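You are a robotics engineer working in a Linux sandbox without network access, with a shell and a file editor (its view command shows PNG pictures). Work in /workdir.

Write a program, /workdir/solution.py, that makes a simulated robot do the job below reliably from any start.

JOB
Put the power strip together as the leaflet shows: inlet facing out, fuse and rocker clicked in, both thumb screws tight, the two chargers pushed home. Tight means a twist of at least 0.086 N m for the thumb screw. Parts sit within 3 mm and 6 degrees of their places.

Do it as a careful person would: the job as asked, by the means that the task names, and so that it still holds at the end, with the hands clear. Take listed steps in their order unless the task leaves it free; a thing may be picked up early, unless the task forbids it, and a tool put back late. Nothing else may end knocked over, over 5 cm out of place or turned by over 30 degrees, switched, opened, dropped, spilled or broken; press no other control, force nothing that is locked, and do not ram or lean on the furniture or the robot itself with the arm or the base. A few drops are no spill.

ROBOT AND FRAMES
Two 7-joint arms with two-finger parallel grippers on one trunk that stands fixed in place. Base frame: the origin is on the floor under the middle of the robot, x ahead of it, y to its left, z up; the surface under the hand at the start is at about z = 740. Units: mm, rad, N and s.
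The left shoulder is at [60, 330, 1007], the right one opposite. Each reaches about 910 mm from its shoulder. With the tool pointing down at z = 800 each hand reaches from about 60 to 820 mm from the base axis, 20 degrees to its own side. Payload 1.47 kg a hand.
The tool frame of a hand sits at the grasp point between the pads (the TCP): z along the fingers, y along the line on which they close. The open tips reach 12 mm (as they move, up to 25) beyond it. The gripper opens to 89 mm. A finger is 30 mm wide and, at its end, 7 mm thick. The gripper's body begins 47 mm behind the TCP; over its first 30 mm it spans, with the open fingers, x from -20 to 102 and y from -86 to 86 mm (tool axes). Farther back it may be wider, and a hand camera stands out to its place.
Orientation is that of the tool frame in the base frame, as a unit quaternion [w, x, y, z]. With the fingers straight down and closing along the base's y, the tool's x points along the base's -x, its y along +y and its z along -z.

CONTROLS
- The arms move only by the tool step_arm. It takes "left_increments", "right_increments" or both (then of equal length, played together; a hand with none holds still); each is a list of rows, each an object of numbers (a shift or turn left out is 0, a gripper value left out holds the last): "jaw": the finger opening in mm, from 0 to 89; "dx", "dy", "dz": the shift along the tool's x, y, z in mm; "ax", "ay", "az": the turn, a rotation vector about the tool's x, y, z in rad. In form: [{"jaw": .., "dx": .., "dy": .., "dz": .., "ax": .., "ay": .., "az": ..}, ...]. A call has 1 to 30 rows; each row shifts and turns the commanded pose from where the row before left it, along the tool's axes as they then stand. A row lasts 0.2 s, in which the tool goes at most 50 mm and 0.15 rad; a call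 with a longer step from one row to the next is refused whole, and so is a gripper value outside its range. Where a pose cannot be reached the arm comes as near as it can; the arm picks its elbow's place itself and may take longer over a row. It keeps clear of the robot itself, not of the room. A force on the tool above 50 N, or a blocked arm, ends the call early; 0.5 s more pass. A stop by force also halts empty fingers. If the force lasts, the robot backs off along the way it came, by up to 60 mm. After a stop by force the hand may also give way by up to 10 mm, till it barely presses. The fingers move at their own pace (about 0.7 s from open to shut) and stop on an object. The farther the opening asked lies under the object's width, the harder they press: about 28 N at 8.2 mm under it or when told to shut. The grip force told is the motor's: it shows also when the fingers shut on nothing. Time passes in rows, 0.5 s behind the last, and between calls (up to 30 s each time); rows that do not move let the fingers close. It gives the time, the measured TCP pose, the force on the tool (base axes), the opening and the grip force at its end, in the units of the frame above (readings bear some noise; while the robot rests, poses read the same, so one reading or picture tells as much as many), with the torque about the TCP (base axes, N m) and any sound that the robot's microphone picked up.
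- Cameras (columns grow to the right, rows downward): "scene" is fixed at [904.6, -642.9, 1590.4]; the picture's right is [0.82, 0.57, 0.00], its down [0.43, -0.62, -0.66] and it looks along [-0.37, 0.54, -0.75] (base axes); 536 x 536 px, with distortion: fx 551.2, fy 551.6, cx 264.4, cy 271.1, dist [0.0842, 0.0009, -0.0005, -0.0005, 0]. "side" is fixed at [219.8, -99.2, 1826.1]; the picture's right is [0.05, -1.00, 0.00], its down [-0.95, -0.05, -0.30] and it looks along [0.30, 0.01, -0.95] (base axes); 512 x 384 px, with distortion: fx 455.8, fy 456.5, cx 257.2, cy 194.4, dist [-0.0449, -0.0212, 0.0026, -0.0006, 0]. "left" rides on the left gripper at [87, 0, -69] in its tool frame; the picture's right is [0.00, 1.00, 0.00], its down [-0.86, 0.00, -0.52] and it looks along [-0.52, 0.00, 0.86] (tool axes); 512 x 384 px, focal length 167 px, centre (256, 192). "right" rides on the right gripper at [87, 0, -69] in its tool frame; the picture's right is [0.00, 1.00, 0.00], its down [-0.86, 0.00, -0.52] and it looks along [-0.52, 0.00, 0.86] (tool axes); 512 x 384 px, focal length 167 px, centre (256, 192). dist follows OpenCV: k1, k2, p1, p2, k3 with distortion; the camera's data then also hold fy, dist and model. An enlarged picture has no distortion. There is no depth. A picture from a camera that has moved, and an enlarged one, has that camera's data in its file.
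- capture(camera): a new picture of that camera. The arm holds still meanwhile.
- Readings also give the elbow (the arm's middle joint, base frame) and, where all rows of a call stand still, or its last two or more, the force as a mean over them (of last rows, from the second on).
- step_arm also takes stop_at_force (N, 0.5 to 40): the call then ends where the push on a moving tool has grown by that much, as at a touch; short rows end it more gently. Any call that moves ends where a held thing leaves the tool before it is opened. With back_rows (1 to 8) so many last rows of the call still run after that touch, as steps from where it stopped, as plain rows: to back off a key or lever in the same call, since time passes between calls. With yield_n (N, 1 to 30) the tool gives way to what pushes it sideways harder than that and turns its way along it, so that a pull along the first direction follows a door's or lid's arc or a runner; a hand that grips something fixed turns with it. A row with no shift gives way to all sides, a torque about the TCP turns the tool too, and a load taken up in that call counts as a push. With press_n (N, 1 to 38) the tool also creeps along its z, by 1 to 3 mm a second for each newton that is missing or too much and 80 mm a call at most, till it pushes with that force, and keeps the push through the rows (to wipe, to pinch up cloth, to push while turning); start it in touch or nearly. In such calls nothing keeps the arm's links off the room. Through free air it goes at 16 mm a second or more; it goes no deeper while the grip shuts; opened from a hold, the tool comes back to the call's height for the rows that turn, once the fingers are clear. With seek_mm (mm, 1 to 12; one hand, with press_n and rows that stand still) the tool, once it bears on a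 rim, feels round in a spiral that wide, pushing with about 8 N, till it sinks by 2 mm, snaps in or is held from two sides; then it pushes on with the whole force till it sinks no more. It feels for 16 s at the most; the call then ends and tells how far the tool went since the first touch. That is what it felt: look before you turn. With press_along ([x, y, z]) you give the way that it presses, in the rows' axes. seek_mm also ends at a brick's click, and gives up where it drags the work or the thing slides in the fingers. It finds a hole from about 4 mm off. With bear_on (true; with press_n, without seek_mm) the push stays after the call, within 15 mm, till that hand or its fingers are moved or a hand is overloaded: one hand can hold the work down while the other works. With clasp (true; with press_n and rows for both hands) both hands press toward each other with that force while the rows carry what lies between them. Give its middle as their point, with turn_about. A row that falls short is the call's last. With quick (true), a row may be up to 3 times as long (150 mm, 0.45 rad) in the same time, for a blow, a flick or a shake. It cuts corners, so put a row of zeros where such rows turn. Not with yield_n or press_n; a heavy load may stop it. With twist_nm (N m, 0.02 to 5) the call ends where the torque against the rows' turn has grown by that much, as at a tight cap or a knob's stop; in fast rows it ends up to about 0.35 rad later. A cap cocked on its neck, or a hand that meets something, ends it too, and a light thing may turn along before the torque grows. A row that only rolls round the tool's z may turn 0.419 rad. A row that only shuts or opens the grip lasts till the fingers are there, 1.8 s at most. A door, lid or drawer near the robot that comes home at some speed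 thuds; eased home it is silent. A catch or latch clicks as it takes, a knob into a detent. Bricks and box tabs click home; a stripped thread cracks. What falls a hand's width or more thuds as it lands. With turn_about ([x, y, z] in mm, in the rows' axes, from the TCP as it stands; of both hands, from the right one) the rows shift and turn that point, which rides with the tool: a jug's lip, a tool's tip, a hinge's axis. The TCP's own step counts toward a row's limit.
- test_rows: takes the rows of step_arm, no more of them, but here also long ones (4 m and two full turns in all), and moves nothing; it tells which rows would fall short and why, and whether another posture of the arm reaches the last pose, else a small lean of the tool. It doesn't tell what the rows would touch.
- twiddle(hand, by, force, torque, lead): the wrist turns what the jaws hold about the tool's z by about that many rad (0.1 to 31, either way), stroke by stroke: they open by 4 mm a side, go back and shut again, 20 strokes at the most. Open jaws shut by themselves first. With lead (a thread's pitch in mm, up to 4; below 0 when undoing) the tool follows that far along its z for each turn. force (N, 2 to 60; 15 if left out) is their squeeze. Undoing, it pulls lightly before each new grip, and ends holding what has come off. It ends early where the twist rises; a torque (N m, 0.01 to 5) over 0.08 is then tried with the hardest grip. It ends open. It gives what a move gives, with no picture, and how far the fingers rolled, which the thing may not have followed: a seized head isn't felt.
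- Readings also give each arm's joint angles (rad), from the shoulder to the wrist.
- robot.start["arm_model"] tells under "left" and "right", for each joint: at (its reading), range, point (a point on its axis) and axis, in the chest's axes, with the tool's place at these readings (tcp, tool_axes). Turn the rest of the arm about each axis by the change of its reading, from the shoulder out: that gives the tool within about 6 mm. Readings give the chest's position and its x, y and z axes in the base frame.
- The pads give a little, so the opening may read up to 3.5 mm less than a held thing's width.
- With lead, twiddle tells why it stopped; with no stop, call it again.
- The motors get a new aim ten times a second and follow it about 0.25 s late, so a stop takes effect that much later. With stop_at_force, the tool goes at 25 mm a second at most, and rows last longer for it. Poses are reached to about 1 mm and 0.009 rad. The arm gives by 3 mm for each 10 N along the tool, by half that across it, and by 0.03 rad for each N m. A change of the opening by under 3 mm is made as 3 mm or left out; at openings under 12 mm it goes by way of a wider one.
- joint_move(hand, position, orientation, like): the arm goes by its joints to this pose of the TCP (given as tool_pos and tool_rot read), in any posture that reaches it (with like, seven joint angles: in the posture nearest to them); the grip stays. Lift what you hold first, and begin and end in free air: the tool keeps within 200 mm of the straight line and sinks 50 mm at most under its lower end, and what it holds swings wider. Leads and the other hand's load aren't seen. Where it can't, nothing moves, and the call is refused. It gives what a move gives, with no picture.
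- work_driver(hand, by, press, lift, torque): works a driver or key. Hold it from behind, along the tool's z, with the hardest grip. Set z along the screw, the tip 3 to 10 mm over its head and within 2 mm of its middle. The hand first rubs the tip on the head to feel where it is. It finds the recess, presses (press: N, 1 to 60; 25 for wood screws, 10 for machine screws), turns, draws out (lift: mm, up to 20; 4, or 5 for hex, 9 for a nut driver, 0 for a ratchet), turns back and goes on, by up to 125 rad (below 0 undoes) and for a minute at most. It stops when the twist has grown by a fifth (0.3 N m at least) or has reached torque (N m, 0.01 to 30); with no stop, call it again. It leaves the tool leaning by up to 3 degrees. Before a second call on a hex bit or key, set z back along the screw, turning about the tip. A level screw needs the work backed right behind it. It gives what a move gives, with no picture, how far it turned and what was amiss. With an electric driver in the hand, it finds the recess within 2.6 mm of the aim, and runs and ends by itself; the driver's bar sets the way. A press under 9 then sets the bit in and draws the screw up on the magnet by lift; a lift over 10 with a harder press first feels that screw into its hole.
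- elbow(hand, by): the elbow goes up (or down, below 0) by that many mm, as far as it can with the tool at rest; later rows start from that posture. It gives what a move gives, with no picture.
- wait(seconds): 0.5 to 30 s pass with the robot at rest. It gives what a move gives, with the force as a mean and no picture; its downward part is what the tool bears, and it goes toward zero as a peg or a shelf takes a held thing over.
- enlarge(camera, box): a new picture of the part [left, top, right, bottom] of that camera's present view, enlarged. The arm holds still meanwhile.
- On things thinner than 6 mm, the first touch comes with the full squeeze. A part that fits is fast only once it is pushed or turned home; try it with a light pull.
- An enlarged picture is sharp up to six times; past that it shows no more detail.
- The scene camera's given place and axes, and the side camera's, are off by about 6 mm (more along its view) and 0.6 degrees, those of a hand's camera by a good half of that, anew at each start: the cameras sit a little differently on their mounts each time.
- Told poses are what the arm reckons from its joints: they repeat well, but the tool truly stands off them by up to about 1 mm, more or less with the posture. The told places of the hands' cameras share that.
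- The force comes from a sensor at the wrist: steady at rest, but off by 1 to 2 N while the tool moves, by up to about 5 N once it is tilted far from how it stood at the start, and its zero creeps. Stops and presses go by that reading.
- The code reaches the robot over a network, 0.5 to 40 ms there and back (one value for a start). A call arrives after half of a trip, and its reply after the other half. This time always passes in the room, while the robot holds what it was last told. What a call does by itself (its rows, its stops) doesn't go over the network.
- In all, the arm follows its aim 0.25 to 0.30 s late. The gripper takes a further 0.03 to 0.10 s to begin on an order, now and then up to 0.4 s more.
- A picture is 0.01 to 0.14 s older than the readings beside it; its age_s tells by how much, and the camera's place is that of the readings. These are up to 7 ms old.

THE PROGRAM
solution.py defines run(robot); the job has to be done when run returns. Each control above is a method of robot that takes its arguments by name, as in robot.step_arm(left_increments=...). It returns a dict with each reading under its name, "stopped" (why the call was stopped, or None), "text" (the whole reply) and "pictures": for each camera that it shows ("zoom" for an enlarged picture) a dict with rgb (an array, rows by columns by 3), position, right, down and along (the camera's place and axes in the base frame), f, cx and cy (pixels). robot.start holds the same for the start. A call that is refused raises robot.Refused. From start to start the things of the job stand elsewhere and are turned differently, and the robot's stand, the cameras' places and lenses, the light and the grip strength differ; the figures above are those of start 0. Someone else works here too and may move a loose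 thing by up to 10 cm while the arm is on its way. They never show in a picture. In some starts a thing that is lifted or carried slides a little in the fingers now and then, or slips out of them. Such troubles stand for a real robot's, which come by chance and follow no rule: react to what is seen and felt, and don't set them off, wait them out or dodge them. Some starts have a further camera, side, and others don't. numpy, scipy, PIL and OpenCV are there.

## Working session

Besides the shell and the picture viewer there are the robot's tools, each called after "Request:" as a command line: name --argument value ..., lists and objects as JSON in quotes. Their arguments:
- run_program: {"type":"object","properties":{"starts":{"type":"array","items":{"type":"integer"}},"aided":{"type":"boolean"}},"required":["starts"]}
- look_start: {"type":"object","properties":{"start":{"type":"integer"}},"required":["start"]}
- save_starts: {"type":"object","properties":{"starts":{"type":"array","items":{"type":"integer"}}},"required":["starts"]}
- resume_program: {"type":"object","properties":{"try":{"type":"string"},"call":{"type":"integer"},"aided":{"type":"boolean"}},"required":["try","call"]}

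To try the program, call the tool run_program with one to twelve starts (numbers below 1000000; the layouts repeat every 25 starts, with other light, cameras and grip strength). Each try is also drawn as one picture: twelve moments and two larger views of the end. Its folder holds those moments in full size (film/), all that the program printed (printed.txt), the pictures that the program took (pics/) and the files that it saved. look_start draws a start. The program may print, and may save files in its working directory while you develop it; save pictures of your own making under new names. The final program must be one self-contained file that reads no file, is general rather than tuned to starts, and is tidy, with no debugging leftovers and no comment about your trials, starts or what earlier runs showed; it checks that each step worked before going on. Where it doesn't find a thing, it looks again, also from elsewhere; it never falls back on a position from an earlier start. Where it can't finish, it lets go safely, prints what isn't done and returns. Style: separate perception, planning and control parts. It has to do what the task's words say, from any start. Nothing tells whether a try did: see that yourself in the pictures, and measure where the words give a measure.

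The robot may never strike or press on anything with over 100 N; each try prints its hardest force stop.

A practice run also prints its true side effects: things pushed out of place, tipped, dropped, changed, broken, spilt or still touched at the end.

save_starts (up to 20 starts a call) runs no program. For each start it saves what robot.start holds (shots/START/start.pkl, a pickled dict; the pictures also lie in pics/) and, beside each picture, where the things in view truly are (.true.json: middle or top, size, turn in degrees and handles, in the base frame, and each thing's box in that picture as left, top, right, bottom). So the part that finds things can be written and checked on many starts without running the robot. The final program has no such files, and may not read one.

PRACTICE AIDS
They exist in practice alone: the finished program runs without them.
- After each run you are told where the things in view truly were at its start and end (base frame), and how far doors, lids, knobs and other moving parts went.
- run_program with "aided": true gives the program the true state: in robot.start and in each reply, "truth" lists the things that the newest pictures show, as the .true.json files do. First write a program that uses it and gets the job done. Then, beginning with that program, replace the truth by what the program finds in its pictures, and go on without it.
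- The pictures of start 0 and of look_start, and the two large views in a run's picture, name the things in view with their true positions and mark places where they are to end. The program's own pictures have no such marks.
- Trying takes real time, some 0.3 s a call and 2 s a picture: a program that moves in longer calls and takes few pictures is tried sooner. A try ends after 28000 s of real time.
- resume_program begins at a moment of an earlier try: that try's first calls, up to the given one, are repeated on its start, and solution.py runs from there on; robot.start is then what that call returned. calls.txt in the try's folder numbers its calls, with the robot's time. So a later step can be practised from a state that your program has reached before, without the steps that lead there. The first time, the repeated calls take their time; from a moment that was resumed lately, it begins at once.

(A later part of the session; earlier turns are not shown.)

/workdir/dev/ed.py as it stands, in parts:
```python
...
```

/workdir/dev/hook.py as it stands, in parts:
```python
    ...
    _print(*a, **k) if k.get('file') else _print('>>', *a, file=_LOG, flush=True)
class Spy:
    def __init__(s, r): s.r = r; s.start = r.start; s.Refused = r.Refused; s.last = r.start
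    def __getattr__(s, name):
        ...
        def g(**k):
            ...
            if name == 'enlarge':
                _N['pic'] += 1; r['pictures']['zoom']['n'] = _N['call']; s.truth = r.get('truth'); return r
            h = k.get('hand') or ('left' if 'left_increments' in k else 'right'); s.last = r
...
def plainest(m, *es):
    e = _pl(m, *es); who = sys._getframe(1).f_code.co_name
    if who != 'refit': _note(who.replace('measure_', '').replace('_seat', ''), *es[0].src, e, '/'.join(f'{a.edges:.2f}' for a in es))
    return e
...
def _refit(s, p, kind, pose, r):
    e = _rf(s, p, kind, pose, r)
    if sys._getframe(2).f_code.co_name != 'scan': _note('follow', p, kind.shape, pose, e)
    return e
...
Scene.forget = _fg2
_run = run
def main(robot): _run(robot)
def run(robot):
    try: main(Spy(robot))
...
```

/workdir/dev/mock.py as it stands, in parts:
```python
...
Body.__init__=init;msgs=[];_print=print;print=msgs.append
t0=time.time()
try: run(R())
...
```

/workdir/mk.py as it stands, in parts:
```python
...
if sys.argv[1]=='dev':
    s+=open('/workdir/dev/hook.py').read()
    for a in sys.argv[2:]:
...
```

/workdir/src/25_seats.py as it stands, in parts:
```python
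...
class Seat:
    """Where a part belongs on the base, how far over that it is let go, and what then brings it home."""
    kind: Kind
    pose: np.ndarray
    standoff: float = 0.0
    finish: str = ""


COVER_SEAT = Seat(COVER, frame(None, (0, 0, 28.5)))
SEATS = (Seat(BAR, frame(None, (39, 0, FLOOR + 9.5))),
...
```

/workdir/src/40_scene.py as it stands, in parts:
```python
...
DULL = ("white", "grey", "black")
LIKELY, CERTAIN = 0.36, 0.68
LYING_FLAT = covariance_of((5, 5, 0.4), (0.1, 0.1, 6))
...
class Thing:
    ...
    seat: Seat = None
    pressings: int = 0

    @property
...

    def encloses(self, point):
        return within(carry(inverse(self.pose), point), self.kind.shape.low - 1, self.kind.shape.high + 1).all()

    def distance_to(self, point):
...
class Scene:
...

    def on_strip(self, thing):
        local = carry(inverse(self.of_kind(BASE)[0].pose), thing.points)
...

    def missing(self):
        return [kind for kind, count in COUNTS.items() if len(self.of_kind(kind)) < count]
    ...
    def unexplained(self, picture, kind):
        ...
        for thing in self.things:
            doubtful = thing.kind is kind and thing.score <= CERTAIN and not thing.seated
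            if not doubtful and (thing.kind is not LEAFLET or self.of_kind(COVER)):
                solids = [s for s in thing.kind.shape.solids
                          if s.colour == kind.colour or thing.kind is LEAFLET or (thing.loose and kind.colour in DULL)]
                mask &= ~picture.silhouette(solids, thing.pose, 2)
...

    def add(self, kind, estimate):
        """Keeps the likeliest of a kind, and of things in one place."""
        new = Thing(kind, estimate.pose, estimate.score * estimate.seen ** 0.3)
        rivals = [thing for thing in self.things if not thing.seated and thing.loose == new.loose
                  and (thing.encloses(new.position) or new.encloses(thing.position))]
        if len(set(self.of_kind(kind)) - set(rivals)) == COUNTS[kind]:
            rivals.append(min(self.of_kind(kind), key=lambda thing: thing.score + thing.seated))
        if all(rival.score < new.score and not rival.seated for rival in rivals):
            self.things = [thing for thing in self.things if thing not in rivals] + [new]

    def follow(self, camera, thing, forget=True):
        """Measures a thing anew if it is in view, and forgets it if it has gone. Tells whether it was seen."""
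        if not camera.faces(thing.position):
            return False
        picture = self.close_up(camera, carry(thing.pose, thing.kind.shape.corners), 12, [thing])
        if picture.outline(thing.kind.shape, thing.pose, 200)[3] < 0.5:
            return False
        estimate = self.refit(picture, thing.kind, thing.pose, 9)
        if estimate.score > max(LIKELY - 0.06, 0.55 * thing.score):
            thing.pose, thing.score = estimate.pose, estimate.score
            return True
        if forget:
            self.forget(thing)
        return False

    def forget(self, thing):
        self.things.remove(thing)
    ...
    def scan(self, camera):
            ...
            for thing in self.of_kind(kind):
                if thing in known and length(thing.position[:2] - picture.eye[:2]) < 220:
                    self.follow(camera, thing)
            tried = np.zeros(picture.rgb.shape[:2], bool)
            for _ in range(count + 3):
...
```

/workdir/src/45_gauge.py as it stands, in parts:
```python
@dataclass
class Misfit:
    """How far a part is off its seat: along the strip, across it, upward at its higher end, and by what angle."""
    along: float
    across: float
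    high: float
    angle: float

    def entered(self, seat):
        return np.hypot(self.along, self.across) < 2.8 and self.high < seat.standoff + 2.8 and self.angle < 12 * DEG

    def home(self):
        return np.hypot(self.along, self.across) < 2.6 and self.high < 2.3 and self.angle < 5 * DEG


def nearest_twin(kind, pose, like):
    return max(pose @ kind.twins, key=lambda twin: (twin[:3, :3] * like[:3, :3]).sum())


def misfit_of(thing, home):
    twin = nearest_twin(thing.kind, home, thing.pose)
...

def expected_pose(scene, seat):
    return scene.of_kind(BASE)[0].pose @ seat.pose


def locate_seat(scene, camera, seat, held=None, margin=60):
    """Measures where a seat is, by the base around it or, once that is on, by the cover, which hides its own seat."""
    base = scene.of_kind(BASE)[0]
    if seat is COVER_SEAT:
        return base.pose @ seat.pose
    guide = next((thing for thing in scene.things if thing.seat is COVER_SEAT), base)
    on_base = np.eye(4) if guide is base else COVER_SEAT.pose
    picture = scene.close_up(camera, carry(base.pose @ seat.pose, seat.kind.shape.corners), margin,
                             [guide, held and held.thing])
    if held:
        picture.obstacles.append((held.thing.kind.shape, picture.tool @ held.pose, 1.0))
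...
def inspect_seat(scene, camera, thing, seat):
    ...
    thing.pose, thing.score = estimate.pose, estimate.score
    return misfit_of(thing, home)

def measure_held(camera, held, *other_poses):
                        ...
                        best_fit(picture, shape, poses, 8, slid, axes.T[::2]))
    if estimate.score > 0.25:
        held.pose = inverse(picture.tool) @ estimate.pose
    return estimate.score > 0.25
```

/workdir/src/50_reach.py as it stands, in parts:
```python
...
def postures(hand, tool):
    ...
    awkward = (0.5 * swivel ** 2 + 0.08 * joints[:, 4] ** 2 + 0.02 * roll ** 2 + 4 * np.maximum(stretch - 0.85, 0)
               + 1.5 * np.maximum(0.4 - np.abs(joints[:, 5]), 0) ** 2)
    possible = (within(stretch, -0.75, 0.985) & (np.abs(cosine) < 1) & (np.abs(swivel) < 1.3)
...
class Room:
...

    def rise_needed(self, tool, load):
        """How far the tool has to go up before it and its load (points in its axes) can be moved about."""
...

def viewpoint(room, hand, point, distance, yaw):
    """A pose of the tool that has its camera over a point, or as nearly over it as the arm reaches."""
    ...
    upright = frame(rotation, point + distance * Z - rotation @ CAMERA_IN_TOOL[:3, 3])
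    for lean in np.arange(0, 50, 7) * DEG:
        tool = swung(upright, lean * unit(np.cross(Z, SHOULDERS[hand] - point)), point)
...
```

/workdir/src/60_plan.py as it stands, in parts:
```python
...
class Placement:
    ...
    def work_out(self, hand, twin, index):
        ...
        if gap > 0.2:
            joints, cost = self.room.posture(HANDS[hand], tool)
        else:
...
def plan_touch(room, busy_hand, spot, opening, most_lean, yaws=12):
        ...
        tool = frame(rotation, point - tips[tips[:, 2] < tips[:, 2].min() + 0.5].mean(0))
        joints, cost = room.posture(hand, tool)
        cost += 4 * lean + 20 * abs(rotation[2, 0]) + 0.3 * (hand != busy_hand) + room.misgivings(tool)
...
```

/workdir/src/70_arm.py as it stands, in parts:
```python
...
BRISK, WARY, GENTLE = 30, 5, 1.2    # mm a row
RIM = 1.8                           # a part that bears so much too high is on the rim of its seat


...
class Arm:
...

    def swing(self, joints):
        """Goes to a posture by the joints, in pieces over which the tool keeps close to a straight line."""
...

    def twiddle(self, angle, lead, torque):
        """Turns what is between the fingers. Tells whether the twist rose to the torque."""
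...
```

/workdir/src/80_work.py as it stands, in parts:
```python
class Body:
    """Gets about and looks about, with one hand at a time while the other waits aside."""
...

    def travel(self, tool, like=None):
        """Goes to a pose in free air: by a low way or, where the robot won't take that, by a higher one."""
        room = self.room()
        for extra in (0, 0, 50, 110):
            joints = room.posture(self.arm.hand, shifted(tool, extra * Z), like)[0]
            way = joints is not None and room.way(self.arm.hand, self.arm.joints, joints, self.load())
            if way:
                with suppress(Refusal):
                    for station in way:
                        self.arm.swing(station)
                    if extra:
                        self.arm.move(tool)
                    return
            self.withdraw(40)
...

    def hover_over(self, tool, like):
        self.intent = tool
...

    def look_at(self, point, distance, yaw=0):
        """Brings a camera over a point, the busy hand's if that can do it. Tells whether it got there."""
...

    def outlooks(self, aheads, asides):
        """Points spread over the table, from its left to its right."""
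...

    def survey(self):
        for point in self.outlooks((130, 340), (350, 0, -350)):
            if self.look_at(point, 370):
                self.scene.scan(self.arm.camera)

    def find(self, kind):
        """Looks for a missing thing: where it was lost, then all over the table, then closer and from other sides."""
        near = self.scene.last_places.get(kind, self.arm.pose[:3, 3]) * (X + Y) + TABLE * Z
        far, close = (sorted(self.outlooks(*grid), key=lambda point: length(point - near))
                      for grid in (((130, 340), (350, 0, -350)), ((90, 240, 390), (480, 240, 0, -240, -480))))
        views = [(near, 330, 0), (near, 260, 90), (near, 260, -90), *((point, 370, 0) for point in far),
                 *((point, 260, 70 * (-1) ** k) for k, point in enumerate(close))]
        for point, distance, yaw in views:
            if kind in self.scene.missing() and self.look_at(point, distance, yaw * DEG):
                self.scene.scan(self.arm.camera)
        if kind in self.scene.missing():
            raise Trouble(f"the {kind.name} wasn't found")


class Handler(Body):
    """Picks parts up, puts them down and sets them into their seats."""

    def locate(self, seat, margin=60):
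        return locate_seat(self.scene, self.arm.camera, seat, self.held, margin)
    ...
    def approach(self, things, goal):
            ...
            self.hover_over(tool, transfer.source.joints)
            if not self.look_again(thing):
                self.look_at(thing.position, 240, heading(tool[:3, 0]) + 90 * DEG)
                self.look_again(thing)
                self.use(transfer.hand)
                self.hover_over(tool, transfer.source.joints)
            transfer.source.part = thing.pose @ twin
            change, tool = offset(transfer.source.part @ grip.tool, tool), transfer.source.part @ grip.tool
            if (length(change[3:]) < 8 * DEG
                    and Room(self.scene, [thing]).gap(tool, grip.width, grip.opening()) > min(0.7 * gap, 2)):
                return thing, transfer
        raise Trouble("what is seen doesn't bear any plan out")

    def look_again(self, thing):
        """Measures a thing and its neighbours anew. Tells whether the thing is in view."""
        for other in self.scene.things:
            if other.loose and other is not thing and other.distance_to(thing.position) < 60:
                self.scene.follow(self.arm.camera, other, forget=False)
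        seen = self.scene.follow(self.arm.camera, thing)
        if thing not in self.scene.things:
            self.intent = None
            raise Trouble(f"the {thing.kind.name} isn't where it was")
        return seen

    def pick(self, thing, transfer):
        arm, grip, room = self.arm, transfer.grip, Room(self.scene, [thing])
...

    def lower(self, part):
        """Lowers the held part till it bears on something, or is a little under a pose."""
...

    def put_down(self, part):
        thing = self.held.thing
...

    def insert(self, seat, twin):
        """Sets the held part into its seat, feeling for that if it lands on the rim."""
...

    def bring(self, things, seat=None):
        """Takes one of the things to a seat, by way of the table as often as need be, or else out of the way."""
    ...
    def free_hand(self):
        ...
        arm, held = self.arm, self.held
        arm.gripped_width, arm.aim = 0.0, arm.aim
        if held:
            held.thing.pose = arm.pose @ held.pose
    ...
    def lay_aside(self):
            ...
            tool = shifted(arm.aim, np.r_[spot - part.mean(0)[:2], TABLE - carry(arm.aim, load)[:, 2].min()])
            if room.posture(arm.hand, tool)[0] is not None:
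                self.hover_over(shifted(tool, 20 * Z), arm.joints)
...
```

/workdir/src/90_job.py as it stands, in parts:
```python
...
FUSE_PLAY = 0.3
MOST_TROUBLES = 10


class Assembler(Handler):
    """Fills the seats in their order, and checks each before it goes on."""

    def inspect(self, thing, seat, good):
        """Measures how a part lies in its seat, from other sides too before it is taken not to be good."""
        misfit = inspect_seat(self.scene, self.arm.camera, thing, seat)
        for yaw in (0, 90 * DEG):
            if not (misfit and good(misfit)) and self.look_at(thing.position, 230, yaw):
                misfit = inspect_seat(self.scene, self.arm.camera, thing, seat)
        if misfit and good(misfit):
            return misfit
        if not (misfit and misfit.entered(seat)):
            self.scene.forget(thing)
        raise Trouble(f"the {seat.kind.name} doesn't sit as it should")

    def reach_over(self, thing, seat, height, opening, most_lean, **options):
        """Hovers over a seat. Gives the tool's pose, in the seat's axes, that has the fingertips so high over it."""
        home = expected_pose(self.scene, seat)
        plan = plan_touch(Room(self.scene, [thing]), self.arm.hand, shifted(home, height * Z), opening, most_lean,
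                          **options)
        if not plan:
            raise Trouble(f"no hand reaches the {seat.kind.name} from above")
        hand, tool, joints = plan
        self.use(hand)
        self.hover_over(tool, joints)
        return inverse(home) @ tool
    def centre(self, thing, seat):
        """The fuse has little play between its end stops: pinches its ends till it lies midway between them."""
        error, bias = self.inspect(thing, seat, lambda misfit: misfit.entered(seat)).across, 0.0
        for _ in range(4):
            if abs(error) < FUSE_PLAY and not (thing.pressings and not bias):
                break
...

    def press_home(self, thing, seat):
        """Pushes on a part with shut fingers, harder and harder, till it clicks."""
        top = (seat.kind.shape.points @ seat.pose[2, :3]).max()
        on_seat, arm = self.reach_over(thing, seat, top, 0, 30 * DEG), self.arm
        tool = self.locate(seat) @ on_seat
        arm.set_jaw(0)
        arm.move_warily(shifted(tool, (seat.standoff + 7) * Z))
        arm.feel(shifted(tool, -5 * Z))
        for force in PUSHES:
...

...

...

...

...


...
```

```bash
cd /workdir && cat > /tmp/e1.py <<'EOF'
exec(open('/workdir/dev/ed.py').read())
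# ---- arm
between('70_arm.py','    def swing(self, joints):','    def twiddle(','''    def swing(self, start, end):
        """Goes from posture to posture, in pieces so short that the robot takes them and the tool hardly swerves."""
        tools = arm_at(self.hand, np.linspace(start, end, 9))[0]
        places, orientation = tools[:, :3, 3], np.roll(Rotation.from_matrix(tools[-1, :3, :3]).as_quat(), 1)
        if (length(places - np.linspace(places[0], places[-1], 9)).max() < 120
                and places[:, 2].min() > places[[0, -1], 2].min() - 30):
            with suppress(Refusal):
                reply = self._call(self.robot.joint_move, hand=self.hand, position=places[-1].tolist(),
                                   orientation=orientation.tolist(), like=end.tolist())
                if reply["stopped"]:
                    raise Trouble(f"the arm was stopped on its way: {reply['stopped']}")
                self.aim = tools[-1]
                return
        if np.abs(end - start).max() < 0.2:
            self.move(tools[-1])
        else:
            self.swing(start, (start + end) / 2)
            self.swing((start + end) / 2, end)

''')
sub('70_arm.py','''RIM = 1.8                           # a part that bears so much too high is on the rim of its seat
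''','''RIM = 1.8, 9                        # a part that bears so much too high is on the rim of its seat
''')
# ---- reach
sub('50_reach.py','''               + 1.5 * np.maximum(0.4 - np.abs(joints[:, 5]), 0) ** 2)''','''               + 1.5 * np.maximum(0.4 - np.abs(joints[:, 5]), 0) ** 2 + (joints[:, 5] < 0.15))''')
between('50_reach.py','def viewpoint(','    for lean in np.arange(0, 50, 7)','''def viewpoint(room, hand, point, distance, yaw, slant):
    """A pose of the tool that has its camera look down on a point at a slant, or as nearly so as the arm reaches."""
    rotation = turn(yaw * Z) @ FINGERS_DOWN @ turn((10 * DEG - slant / 2) * Y)
    eye = point + distance * turn(yaw * Z) @ turn(slant * Y) @ Z
    upright = frame(rotation, eye - rotation @ CAMERA_IN_TOOL[:3, 3])
''')
# ---- seats
sub('25_seats.py','''    """Where a part belongs on the base, how far over that it is let go, and what then brings it home."""
    kind: Kind
    pose: np.ndarray
    standoff: float = 0.0
    finish: str = ""
''','''    """Where a part belongs, in the base's axes."""
    kind: Kind
    pose: np.ndarray
    standoff: float = 0.0       # how far over that it is let go
    finish: str = ""            # what then brings it home
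    way_in: tuple = ()          # offsets that it passes on its way down, to keep clear of what stands close
''')
sub('25_seats.py','COVER_SEAT = Seat(COVER, frame(None, (0, 0, 28.5)))','COVER_SEAT = Seat(COVER, frame(None, (0, 0, 28.5)), way_in=((-2.5, 0, 24), (-2.5, 0, 9), (0, 0, 7)))')
# ---- scene
sub('40_scene.py','LIKELY, CERTAIN = 0.36, 0.68','LIKELY, GOOD, CERTAIN = 0.36, 0.52, 0.68')
sub('40_scene.py','    pressings: int = 0\n','    attempts: int = 0           # how often it was pressed or turned without coming home\n')
sub('40_scene.py','''    def encloses(self, point):
        return within(carry(inverse(self.pose), point), self.kind.shape.low - 1, self.kind.shape.high + 1).all()
''','''    def encloses(self, points):
        return within(carry(inverse(self.pose), points), self.kind.shape.low - 1, self.kind.shape.high + 1).all(-1)
''')
between('40_scene.py','    def add(self, kind, estimate):','    def forget(','''    def add(self, kind, estimate):
        """Keeps the likeliest of a kind, and of things in one place."""
        new = Thing(kind, estimate.pose, estimate.score * estimate.seen ** 0.3)
        rivals = [thing for thing in self.things if not thing.seated and thing.loose == new.loose
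                  and (thing.encloses(new.position) or new.encloses(thing.position))]
        same = next((rival for rival in rivals if rival.kind is kind), new)
        if len(set(self.of_kind(kind)) - set(rivals)) == COUNTS[kind]:
            rivals.append(min(self.of_kind(kind), key=lambda thing: thing.score + thing.seated))
        if all(rival.score < new.score and not rival.seated for rival in rivals):
            same.pose, same.score = new.pose, new.score
            self.things = [thing for thing in self.things if thing not in rivals] + [same]

    def follow(self, camera, thing):
        """Measures a thing anew. Tells whether it is "seen", "hidden" or "gone"."""
        if not camera.faces(thing.position):
            return "hidden"
        picture = self.close_up(camera, carry(thing.pose, thing.kind.shape.corners), 12, [thing])
        if picture.outline(thing.kind.shape, thing.pose, 200)[3] < 0.5:
            return "hidden"
        estimate = self.refit(picture, thing.kind, thing.pose, 9)
        if not estimate.plausible or max(estimate.score, 0.7 * estimate.edges) < 0.55 * thing.score:
            return "gone"
        thing.pose, thing.score = estimate.pose, estimate.score
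        return "seen"

''')
sub('40_scene.py','''                if thing in known and length(thing.position[:2] - picture.eye[:2]) < 220:
                    self.follow(camera, thing)
''','''                if (thing in known and length(thing.position[:2] - picture.eye[:2]) < 220
                        and self.follow(camera, thing) == "gone"):
                    self.forget(thing)
''')
sub('40_scene.py','''            doubtful = thing.kind is kind and thing.score <= CERTAIN and not thing.seated
            if not doubtful and (thing.kind is not LEAFLET or self.of_kind(COVER)):
''','''            doubtful = thing.kind is kind and thing.score <= CERTAIN and not thing.seated
            covered = thing.kind is BASE and kind is COVER and COVER in self.last_places
            if not (doubtful or covered) and (thing.kind is not LEAFLET or self.of_kind(COVER)):
''')
sub('45_gauge.py','''    if estimate.score > 0.25:
        held.pose = inverse(picture.tool) @ estimate.pose
    return estimate.score > 0.25''','''    seen = estimate.plausible or estimate.score > 0.25
    if seen:
        held.pose = inverse(picture.tool) @ estimate.pose
    return seen''')
# ---- work
between('80_work.py','    def travel(','    def hover_over(','''    def travel(self, tool, like=None):
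        """Goes to a pose in free air; first up, if there is no free way from where the hand is."""
        room = self.room()
        joints = room.posture(self.arm.hand, tool, like)[0]
        for _ in range(0 if joints is None else 3):
            if way := room.way(self.arm.hand, self.arm.joints, joints, self.load()):
                for start, end in itertools.pairwise([self.arm.joints, *way]):
                    self.arm.swing(start, end)
                return
            self.withdraw(40)
        raise Trouble("no free way was found for the arm")

''')
between('80_work.py','    def look_at(','    def outlooks(','''    def look_at(self, point, distance, yaw=0, slant=0):
        """Brings a camera over a point, the busy hand's if that can do it. Tells whether it got there."""
        for hand in sorted(HANDS, key=lambda hand: length(point - SHOULDERS[hand]) + 60 * (hand != self.arm.hand)):
            tool = viewpoint(self.room(), hand, point, distance, yaw, slant)
            if tool is not None:
                with suppress(Trouble):
                    self.use(hand)
                    self.travel(tool)
                    return True
        return False

    def look_over(self, point, distance, yaw=0):
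        """Scans the table around a point."""
        if self.look_at(point * (X + Y) + TABLE * Z, distance, yaw):
            self.scene.scan(self.arm.camera)

''')
between('80_work.py','    def survey(','class Handler','''    def survey(self):
        for point in self.outlooks(*FAR_VIEWS):
            self.look_over(point, 370)

    def look_for_lost(self):
        """Looks from several sides at where things were lost from sight."""
        for kind, place in list(self.scene.last_places.items()):
            for distance, yaw in ((330, 0), (260, 90), (260, -90)):
                if kind in self.scene.missing():
                    self.look_over(place, distance, yaw * DEG)

    def find(self, kind):
        """Looks for a missing thing all over the table, then closer and from other sides."""
        near = self.scene.last_places.get(kind, self.arm.pose[:3, 3])
        for grid, distance, yaw in ((FAR_VIEWS, 370, 0), (CLOSE_VIEWS, 260, 70)):
            for k, point in enumerate(sorted(self.outlooks(*grid), key=lambda point: length(point - near))):
                if kind in self.scene.missing():
                    self.look_over(point, distance, (-1) ** k * yaw * DEG)
        if kind in self.scene.missing():
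            raise Trouble(f"the {kind.name} wasn't found")


''')
sub('80_work.py','class Body:','''FAR_VIEWS = (130, 340), (350, 0, -350)
CLOSE_VIEWS = (90, 240, 390), (480, 240, 0, -240, -480)


class Body:''')
between('80_work.py','            if not self.look_again(thing):','    def pick(','''            if not self.look_again(thing):
                self.look_over(thing.position, 240, heading(tool[:3, 0]) + 90 * DEG)
                if thing not in self.scene.things:
                    self.intent = None
                    raise Trouble(f"the {thing.kind.name} isn't where it was")
                self.use(transfer.hand)
                self.hover_over(tool, transfer.source.joints)
                self.look_again(thing)
            transfer.source.part = thing.pose @ twin
            change, tool = offset(transfer.source.part @ grip.tool, tool), transfer.source.part @ grip.tool
            if (length(change[:3]) < 15 and length(change[3:]) < 8 * DEG
                    and Room(self.scene, [thing]).gap(tool, grip.width, grip.opening()) > min(0.7 * gap, 2)):
                return thing, transfer
            things = [thing for thing in things if thing in self.scene.things]
        raise Trouble("what is seen doesn't bear any plan out")

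    def look_again(self, thing):
        """Measures a thing and its neighbours anew. Tells whether it shows well and none of them has gone."""
        sights = {other: self.scene.follow(self.arm.camera, other) for other in self.scene.things
                  if other.loose and other.distance_to(thing.position) < 100}
        return sights[thing] == "seen" and thing.score > GOOD and "gone" not in sights.values()

''')
between('80_work.py','    def lower(','    def put_down(','''    def lower(self, part, way_in=()):
        """Lowers the held part, by way of any offsets from a pose, till it bears on something or is under that."""
        bottom = shifted(self.arm.aim, -self.height_over(part) * Z)
        for shift in (*way_in, -3.5 * Z):
            if self.arm.feel(shifted(bottom, shift)):
                break

''')
between('80_work.py','    def insert(','    def bring(','''    def line_up(self, seat, twin):
        """Brings the held part just over its seat, as measured from close by. Gives the pose to let it go in."""
        for _ in range(2):
            part = shifted(self.locate(seat), seat.standoff * Z) @ twin
            entry = max(5 - self.room().headroom(carry(part, seat.kind.shape.points)), 7)
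            self.arm.move_warily(shifted(part, entry * Z) @ inverse(self.held.pose))
            before = self.held.pose
            self.check_held()
            if length(carry(self.held.pose - before, seat.kind.shape.corners)).max() < 1:
                break
        return part

    def insert(self, seat, twin):
        """Sets the held part into its seat, feeling for that if it lands on the rim."""
        for _ in range(3):
            part = self.line_up(seat, twin)
            self.lower(part, [part[:3, :3] @ shift for shift in seat.way_in])
            if within(self.height_over(part), *RIM):
                self.arm.seek()
            if self.height_over(part) < min(RIM):
                return self.let_go(LEAST_PLAY)
            self.withdraw(15)
            self.check_held()
            self.hover_over(part @ inverse(self.held.pose), self.arm.joints)
        raise Trouble(f"the {seat.kind.name} doesn't go into its seat")

''')
sub('80_work.py','        arm.gripped_width, arm.aim = 0.0, arm.aim\n','        arm.gripped_width = 0.0\n')
EOF
python3 /tmp/e1.py && grep -n "def approach" -A 12 src/80_work.py
```

```text
126:    def approach(self, things, goal):
127-        """Plans a carry and comes to hover over its thing, till what is seen from there bears the plan out."""
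128-        for _ in range(4):
129-            thing, transfer = plan_fetch(self.scene, things, goal)
130-            if not transfer:
131-                self.scene.forget(min(things, key=lambda thing: thing.score))
132-                raise Trouble(f"no grip on the {things[0].kind.name} was found")
133-            grip, twin = transfer.grip, inverse(thing.pose) @ transfer.source.part
134-            tool = transfer.source.part @ grip.tool
135-            gap = Room(self.scene, [thing]).gap(tool, grip.width, grip.opening())
136-            self.use(transfer.hand)
137-            self.hover_over(tool, transfer.source.joints)
138-            if not self.look_again(thing):
```

```bash
cd /workdir && cat > /tmp/e2.py <<'EOF'
exec(open('/workdir/dev/ed.py').read())
sub('80_work.py','''                if thing not in self.scene.things:
                    self.intent = None
                    raise Trouble(f"the {thing.kind.name} isn't where it was")''','''                if not {thing, *things} <= set(self.scene.things):
                    self.intent = None
                    raise Trouble("a part isn't where it was")''')
sub('80_work.py','''            things = [thing for thing in things if thing in self.scene.things]
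''','')
between('90_job.py','    def inspect(','    def reach_over(','''    def inspect(self, thing, seat, good):
        """Measures how a part lies in its seat, from other sides too before it is taken not to be good."""
        misfit = inspect_seat(self.scene, self.arm.camera, thing, seat)
        for yaw in (55 * DEG, -55 * DEG):
            if not (misfit and good(misfit)) and self.look_at(thing.position, 180, yaw, 28 * DEG):
                misfit = inspect_seat(self.scene, self.arm.camera, thing, seat) or misfit
        if not misfit:
            self.scene.forget(thing)
        if not (misfit and good(misfit)):
            raise Trouble(f"the {seat.kind.name} doesn't sit as it should")
        return misfit

    def review(self):
        """Checks that no part has been knocked out of its seat, as far as later ones don't cover it."""
        seated = [thing for seat in SEATS for thing in self.scene.things if thing.seat is seat]
        for k, thing in enumerate(seated):
            if not thing.seat.finish and not any(later.encloses(thing.points).any() for later in seated[k + 1:]):
                seat, thing.seat = thing.seat, None
                self.inspect(thing, seat, Misfit.home)
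                thing.seat = seat

''')
s=open('/workdir/src/90_job.py').read().replace('lambda misfit: misfit.entered(seat)','Misfit.entered').replace('misfit.entered(seat)','misfit.entered()');open('/workdir/src/90_job.py','w').write(s)
between('45_gauge.py','class Misfit:','def nearest_twin','''class Misfit:
    """How far a part is off its seat: along the strip, across it, upward at its higher end, and by what angle."""
    seat: Seat
    along: float
    across: float
    high: float
    angle: float

    def entered(self):
        return (np.hypot(self.along, self.across) < 2.8 and self.high < self.seat.standoff + 2.8
                and self.angle < 12 * DEG)

    def home(self):
        return np.hypot(self.along, self.across) < 2.6 and self.high < 2.3 and self.angle < 5 * DEG


''')
between('45_gauge.py','def misfit_of(','def locate_seat','''def expected_pose(scene, seat):
    return scene.of_kind(BASE)[0].pose @ seat.pose


def misfit_of(scene, thing, seat):
    home = expected_pose(scene, seat)
    twin = nearest_twin(thing.kind, home, thing.pose)
    shift, angles = np.split(offset(thing.pose, twin), 2)
    along, across, high = shift @ turn(heading(home[:3, 0]) * Z)
    return Misfit(seat, along, across, high + abs(thing.pose[2, 0] - twin[2, 0]) * thing.kind.shape.high[0],
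                  length(np.cross(angles, home[:3, 2]) if thing.kind.symmetry == ROUND else angles))


''')
sub('45_gauge.py','    return misfit_of(thing, home)','    return misfit_of(scene, thing, seat)')
sub('90_job.py','not (thing.pressings and not bias)','not (thing.attempts and not bias)')
between('90_job.py','    def press_home(','    def open_seats(','''    def press_home(self, thing, seat):
        """Pushes on a part with shut fingers, harder and harder, till it has clicked and is down."""
        top = (seat.kind.shape.points @ seat.pose[2, :3]).max()
        on_seat, arm = self.reach_over(thing, seat, top, 0, 30 * DEG), self.arm
        tool = self.locate(seat) @ on_seat
        arm.set_jaw(0)
        arm.move_warily(shifted(tool, (seat.standoff + 7) * Z))
        arm.feel(shifted(tool, -5 * Z))
        for force in PUSHES:
            arm.press(force)
            if self.clicked() and (arm.pose - tool)[2, 3] < 2:
                break
        self.leave()

    def click_in(self, thing, seat):
        if not self.clicked():
            self.inspect(thing, seat, Misfit.entered)
            if seat.finish == "clip":
                self.centre(thing, seat)
        self.press_home(thing, seat)
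        if not self.clicked():
            thing.attempts += 1
            if thing.attempts < MOST_ATTEMPTS:
                raise Trouble(f"the {seat.kind.name} didn't click")
            self.inspect(thing, seat, Misfit.home)

    def tighten(self, thing, seat):
        """Turns a screw down by its head till it is tight. One that binds before it is down is backed off first."""
        self.inspect(thing, seat, Misfit.entered)
        on_seat, arm, tight = self.reach_over(thing, seat, 3, 18, 0), self.arm, False
        for _ in range(8):
            misfit = inspect_seat(self.scene, arm.camera, thing, seat)
            if tight and not (misfit and misfit.high > 2):
                return self.leave()
            if tight:
                arm.twiddle(-7, -SCREW_PITCH, 2 * SCREW_TORQUE)
            elif misfit and misfit.entered():
                arm.set_jaw(min(arm.opening, 34))
                place = carry(expected_pose(self.scene, seat), on_seat[:3, 3]) + max(misfit.high, 0) * Z
                arm.move_warily(frame(arm.aim[:3, :3], place))
            else:
                raise Trouble("the thumb screw isn't seen to stand in its hole")
            tight = arm.twiddle(16, SCREW_PITCH, SCREW_TORQUE)
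        thing.attempts += 1
        raise Trouble("the thumb screw doesn't come tight")

    def clicked(self):
        return any(arm.heard_click for arm in self.arms.values())

    def supply(self, seat):
        """Gives the part that has entered a seat, after bringing one there if none has."""
        scene, kind = self.scene, seat.kind
        self.look_for_lost()
        if kind in scene.last_places or not scene.spare(kind):
            self.find(kind)
        for thing in scene.spare(kind):
            misfit = misfit_of(scene, thing, seat)
            if (misfit.entered() if seat.finish else misfit.home()) and thing.attempts < MOST_ATTEMPTS:
                return thing
        while strays := [thing for thing in scene.strays() if thing.kind is not kind]:
            self.bring(strays[:1])
        if self.troubles[seat] and not scene.strays():
            self.review()
        for arm in self.arms.values():
            arm.heard_click = False
        if not scene.spare(kind):
            raise Trouble(f"the {kind.name} was lost from sight")
        thing = self.bring(scene.strays() or scene.spare(kind), seat)
        thing.attempts = 0
        return thing

    def fill(self, seat):
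        thing = self.supply(seat)
        if seat.finish == "screw":
            self.tighten(thing, seat)
        elif seat.finish:
            self.click_in(thing, seat)
        else:
            self.inspect(thing, seat, Misfit.home)
        thing.seat, thing.pose = seat, expected_pose(self.scene, seat)

''')
between('90_job.py','        troubles = dict.fromkeys(SEATS, 0)','def run(robot)','''        while seats := self.open_seats():
            try:
                self.intent = None
                self.fill(seats[0])
            except Trouble as trouble:
                print(f"{seats[0].kind.name}: {trouble}")
                self.troubles[seats[0]] += 1
                if self.troubles[seats[0]] == MOST_TROUBLES:
                    raise
                if self.intent is not None:
                    self.scene.setbacks.append(self.intent)
                place = self.arm.pose[:3, 3]
                self.free_hand()
                self.look_over(place, 330)


''')
sub('90_job.py','MOST_TROUBLES = 10\n','MOST_ATTEMPTS, MOST_TROUBLES = 3, 10\n')
sub('90_job.py','''goes on."""

''','''goes on."""

    def __init__(self, robot):
        super().__init__(robot)
        self.troubles = dict.fromkeys(SEATS, 0)

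''')
sub('90_job.py','        error, bias = self.inspect(thing, seat, Misfit.entered).across, 0.0\n','        error, bias = misfit_of(self.scene, thing, seat).across, 0.0\n')
between('40_scene.py','    def on_strip(','    def missing(','''    def strays(self):
        """The things that lie loose on the strip."""
        to_base = inverse(self.of_kind(BASE)[0].pose)
        return [thing for thing in self.things
                if thing.loose and (np.abs(carry(to_base, thing.points)) < COVER.shape.high - 2)[:, :2].all(1).any()]

''')
# ---- hook
sub('dev/hook.py',"_note(who.replace('measure_', '').replace('_seat', '')","_note(who.replace('measure_', '').replace('fit_in_seat', 'inspect')")
sub('dev/hook.py',"s.truth = r.get('truth'); return r","_truth(r); return r")
sub('dev/hook.py',"class Spy:","""_TR = {}
def _truth(r):
    T = r.get('truth') or []
    for t in (T.get('things', []) if isinstance(T, dict) else T):
        try:
            v = np.array([*(t.get('centre') or t.get('top')), t.get('yaw') or 0, t.get('tilt') or 0], float); o = _TR.get(t['name'])
            if o is None or np.abs(v - o)[:3].max() > 0.9 or np.abs(v - o)[3:].max() > 4:
                _TR[t['name']] = v
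                if o is not None: log('  TRUE', t['name'], v)
        except Exception as e:
            if 'err' not in _TR: _TR['err'] = 1; log('truth?', e, t)
class Spy:""")
sub('dev/hook.py',"    if sys._getframe(2).f_code.co_name != 'scan': _note('follow'","    if sys._getframe(2).f_code.co_name not in ('scan', '_id2'): _note('follow'")
sub('dev/hook.py',"_run = run\n","""_pr = Arm.press
def _pr2(s, f):
    _pr(s, f); log('  pressed', f, 'high', round((s.pose - sys._getframe(1).f_locals['tool'])[2, 3], 2))
Arm.press = _pr2
_run = run
""")
EOF
python3 /tmp/e2.py && grep -n "on_strip\|pressings\|misfit_of(" src/*.py dev/*.py | cut -c1-140; python3 - <<'EOF'
import pickle,glob,json
print(json.load(open(glob.glob('/workdir/shots/*/pics/*left*.true.json')[0])).__repr__()[:500])
EOF
```

```text
src/45_gauge.py:26:def misfit_of(scene, thing, seat):
src/45_gauge.py:73:    return misfit_of(scene, thing, seat)
src/90_job.py:49:        error, bias = misfit_of(self.scene, thing, seat).across, 0.0
src/90_job.py:126:            misfit = misfit_of(scene, thing, seat)
dev/t_insp.py:11:            h=shifted(home,d);e=fit_in_seat(p,seat,h,h);m=misfit_of(Thing(K,e.pose),h);out.append((e,m))
{'time_s': 0.0, 'things': [{'name': 'copper earth bar', 'centre': [272.0, 53.0, 749.0], 'size': [186.0, 6.0, 19.0], 'yaw': 86.0, 'tilt': 0, 'foot_top_z': [740.0, 759.0], 'box': [117, 13, 230, 28]}, {'name': 'brass contact rail', 'centre': [448.0, 229.0, 758.0], 'size': [186.0, 7.0, 20.0], 'yaw': -92.0, 'tilt': 0, 'foot_top_z': [748.0, 768.0], 'box': [231, 128, 316, 135]}, {'name': 'brass contact rail', 'centre': [554.0, 137.0, 750.0], 'size': [186.0, 7.0, 20.0], 'yaw': -115.0, 'tilt': 0, 'foot_t
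```

```bash
cd /workdir && export OMP_NUM_THREADS=1; (python3 dev/mock.py 101 0 2>&1 | tail -3; python3 dev/mock.py 228 0.05 1 2>&1 | tail -3) & (python3 dev/mock.py 354 0.04 2 2>&1 | tail -3); wait
```

```text
101 65s 1 [] ['The power strip is assembled.']
354 80s 9 ['ee way was found for the arm', 'et something on its way down', 't to 0.0 mm, not on the rail'] ['The power strip is assembled.']
228 83s 12 [' mm, not on the switch block', '.0 mm, not on the socket cup', 'art slipped from the fingers', 'et something on its way down', 'm, not on the yellow charger', 'made out between the fingers'] ['The power strip is assembled.']
```

```bash
cd /workdir && export OMP_NUM_THREADS=1; python3 - <<'EOF'
exec(open('/workdir/dev/ed.py').read())
between('dev/hook.py','def _truth(r):','class Spy:','''def _truth(r):
    T = r.get('truth') or []
    for t in (T.get('things', []) if isinstance(T, dict) else T):
        try:
            v = np.array([*(t.get('centre') or t.get('top')), t.get('yaw') or 0, t.get('tilt') or 0], float); old = _TR.setdefault(t['name'], [])
            if all(np.abs(v - o)[:3].max() > 0.9 or np.abs(v - o)[3:].max() > 4 for o in old):
                old.append(v)
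                if 0 in _N or 'FIRST' in globals(): log('  TRUE', t['name'], v)
        except Exception as e:
            if 'err' not in _TR: _TR['err'] = 1; log('truth?', e, t)
''')
EOF
sed 's/^t0=time.time()/_t=Body.travel\ndef tr(s,tool,like=None):\n    try: _t(s,tool,like)\n    except Trouble as e:\n        if "free way" in str(e): _print(s.arm.hand,s.arm.pose[:3,2:].T,s.arm.joints,tool[:3,2:].T,s.room().posture(s.arm.hand,tool,like),s.held and s.held.thing.kind.name,[sys._getframe(k).f_code.co_name for k in (1,2)])\n        raise\nBody.travel=tr\nt0=time.time()/' dev/mock.py > /tmp/mock2.py; python3 /tmp/mock2.py 354 0.04 2 2>&1 | tail -20
```

```text
right [[   0.      0.01   -1.  ]
 [ 633.3  -237.96  836.41]] [ 0.21  0.51 -0.06  1.74  0.05  0.89  1.7 ] [[   0.     -0.     -1.  ]
 [ 774.37 -235.42  817.48]] (None, inf) None ['hover_over', 'approach']
right [[   0.17    0.     -0.98]
 [ 559.61 -237.96  986.94]] [-0.92 -0.02  1.1   2.04 -0.02  0.94  0.2 ] [[   0.     -0.     -1.  ]
 [ 774.37 -235.42  817.48]] (None, inf) None ['hover_over', 'approach']
354 55s 9 ['ee way was found for the arm', 'et something on its way down', 't to 0.0 mm, not on the rail'] ['The power strip is assembled.']
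```

```bash
cd /workdir && export OMP_NUM_THREADS=1; python3 - <<'EOF'
exec(open('/workdir/dev/ed.py').read())
sub('50_reach.py','''    def rise_needed(''','''    def working_posture(self, hand, tool):
        """The same for a pose that the tool has to come down to."""
        joints, cost = self.posture(hand, tool)
        return (joints, cost) if cost < np.inf and len(postures(hand, shifted(tool, 70 * Z))[0]) else (None, np.inf)

    def rise_needed(''')
sub('60_plan.py','self.room.posture(HANDS[hand], tool)','self.room.working_posture(HANDS[hand], tool)')
sub('60_plan.py','joints, cost = room.posture(hand, tool)','joints, cost = room.working_posture(hand, tool)')
sub('80_work.py','if room.posture(arm.hand, tool)[0] is not None:','if room.working_posture(arm.hand, tool)[0] is not None:')
EOF
cat dev/t_plan.py | head -40; ./mk.py dev
```

```text
exec(open('/workdir/dev/off.py').read())
KINDS={k.name:k for k in [*COUNTS,LEAFLET]}
def load(st):
    th,lo,hi=pickle.load(open(f'/workdir/d2/scene{st}.pkl','rb'));sc=Scene();sc.things=[Thing(KINDS[n],p,s) for n,p,s in th];sc.table_low,sc.table_high=lo,hi;return sc
def desc(T): return f'{np.arccos(np.clip(-T[2,2],-1,1))/DEG:.0f}'
if __name__=='__main__':
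  for st in map(int,sys.argv[1:]):
    sc=load(st);base=sc.of_kind(BASE)[0];out=[];T0=time.time()
    for seat in SEATS:
        goal=shifted(base.pose@seat.pose,seat.standoff*Z);t0=time.time();txt=seat.kind.name[:4]+':'
        for k in range(5):
            c=[(plan_transfer(sc,t,goal),t) for t in sc.of_kind(seat.kind) if t.loose]
            p,t=min(c,key=lambda a:a[0].cost if a[0] else 99)
            if not p: txt+=f'NONE{t.position.round()}';break
            txt+=f'{p.hand[0]}{desc(p.source.part@p.grip.tool)}>{desc(p.target.part@p.grip.tool)},{p.cost:.1f}'+('' if p.final else '+')
            t.pose=p.target.part
            if p.final: break
        t.pose=base.pose@seat.pose;t.seat=seat;out+=[txt+(f'({time.time()-t0:.0f}s)' if time.time()-t0>4 else '')]*int(not p or k>0 or p.cost>2.9 or time.time()-t0>4 or seat.kind is COVER)
    print(st,f'{time.time()-T0:.0f}s',' '.join(out),flush=True)
```

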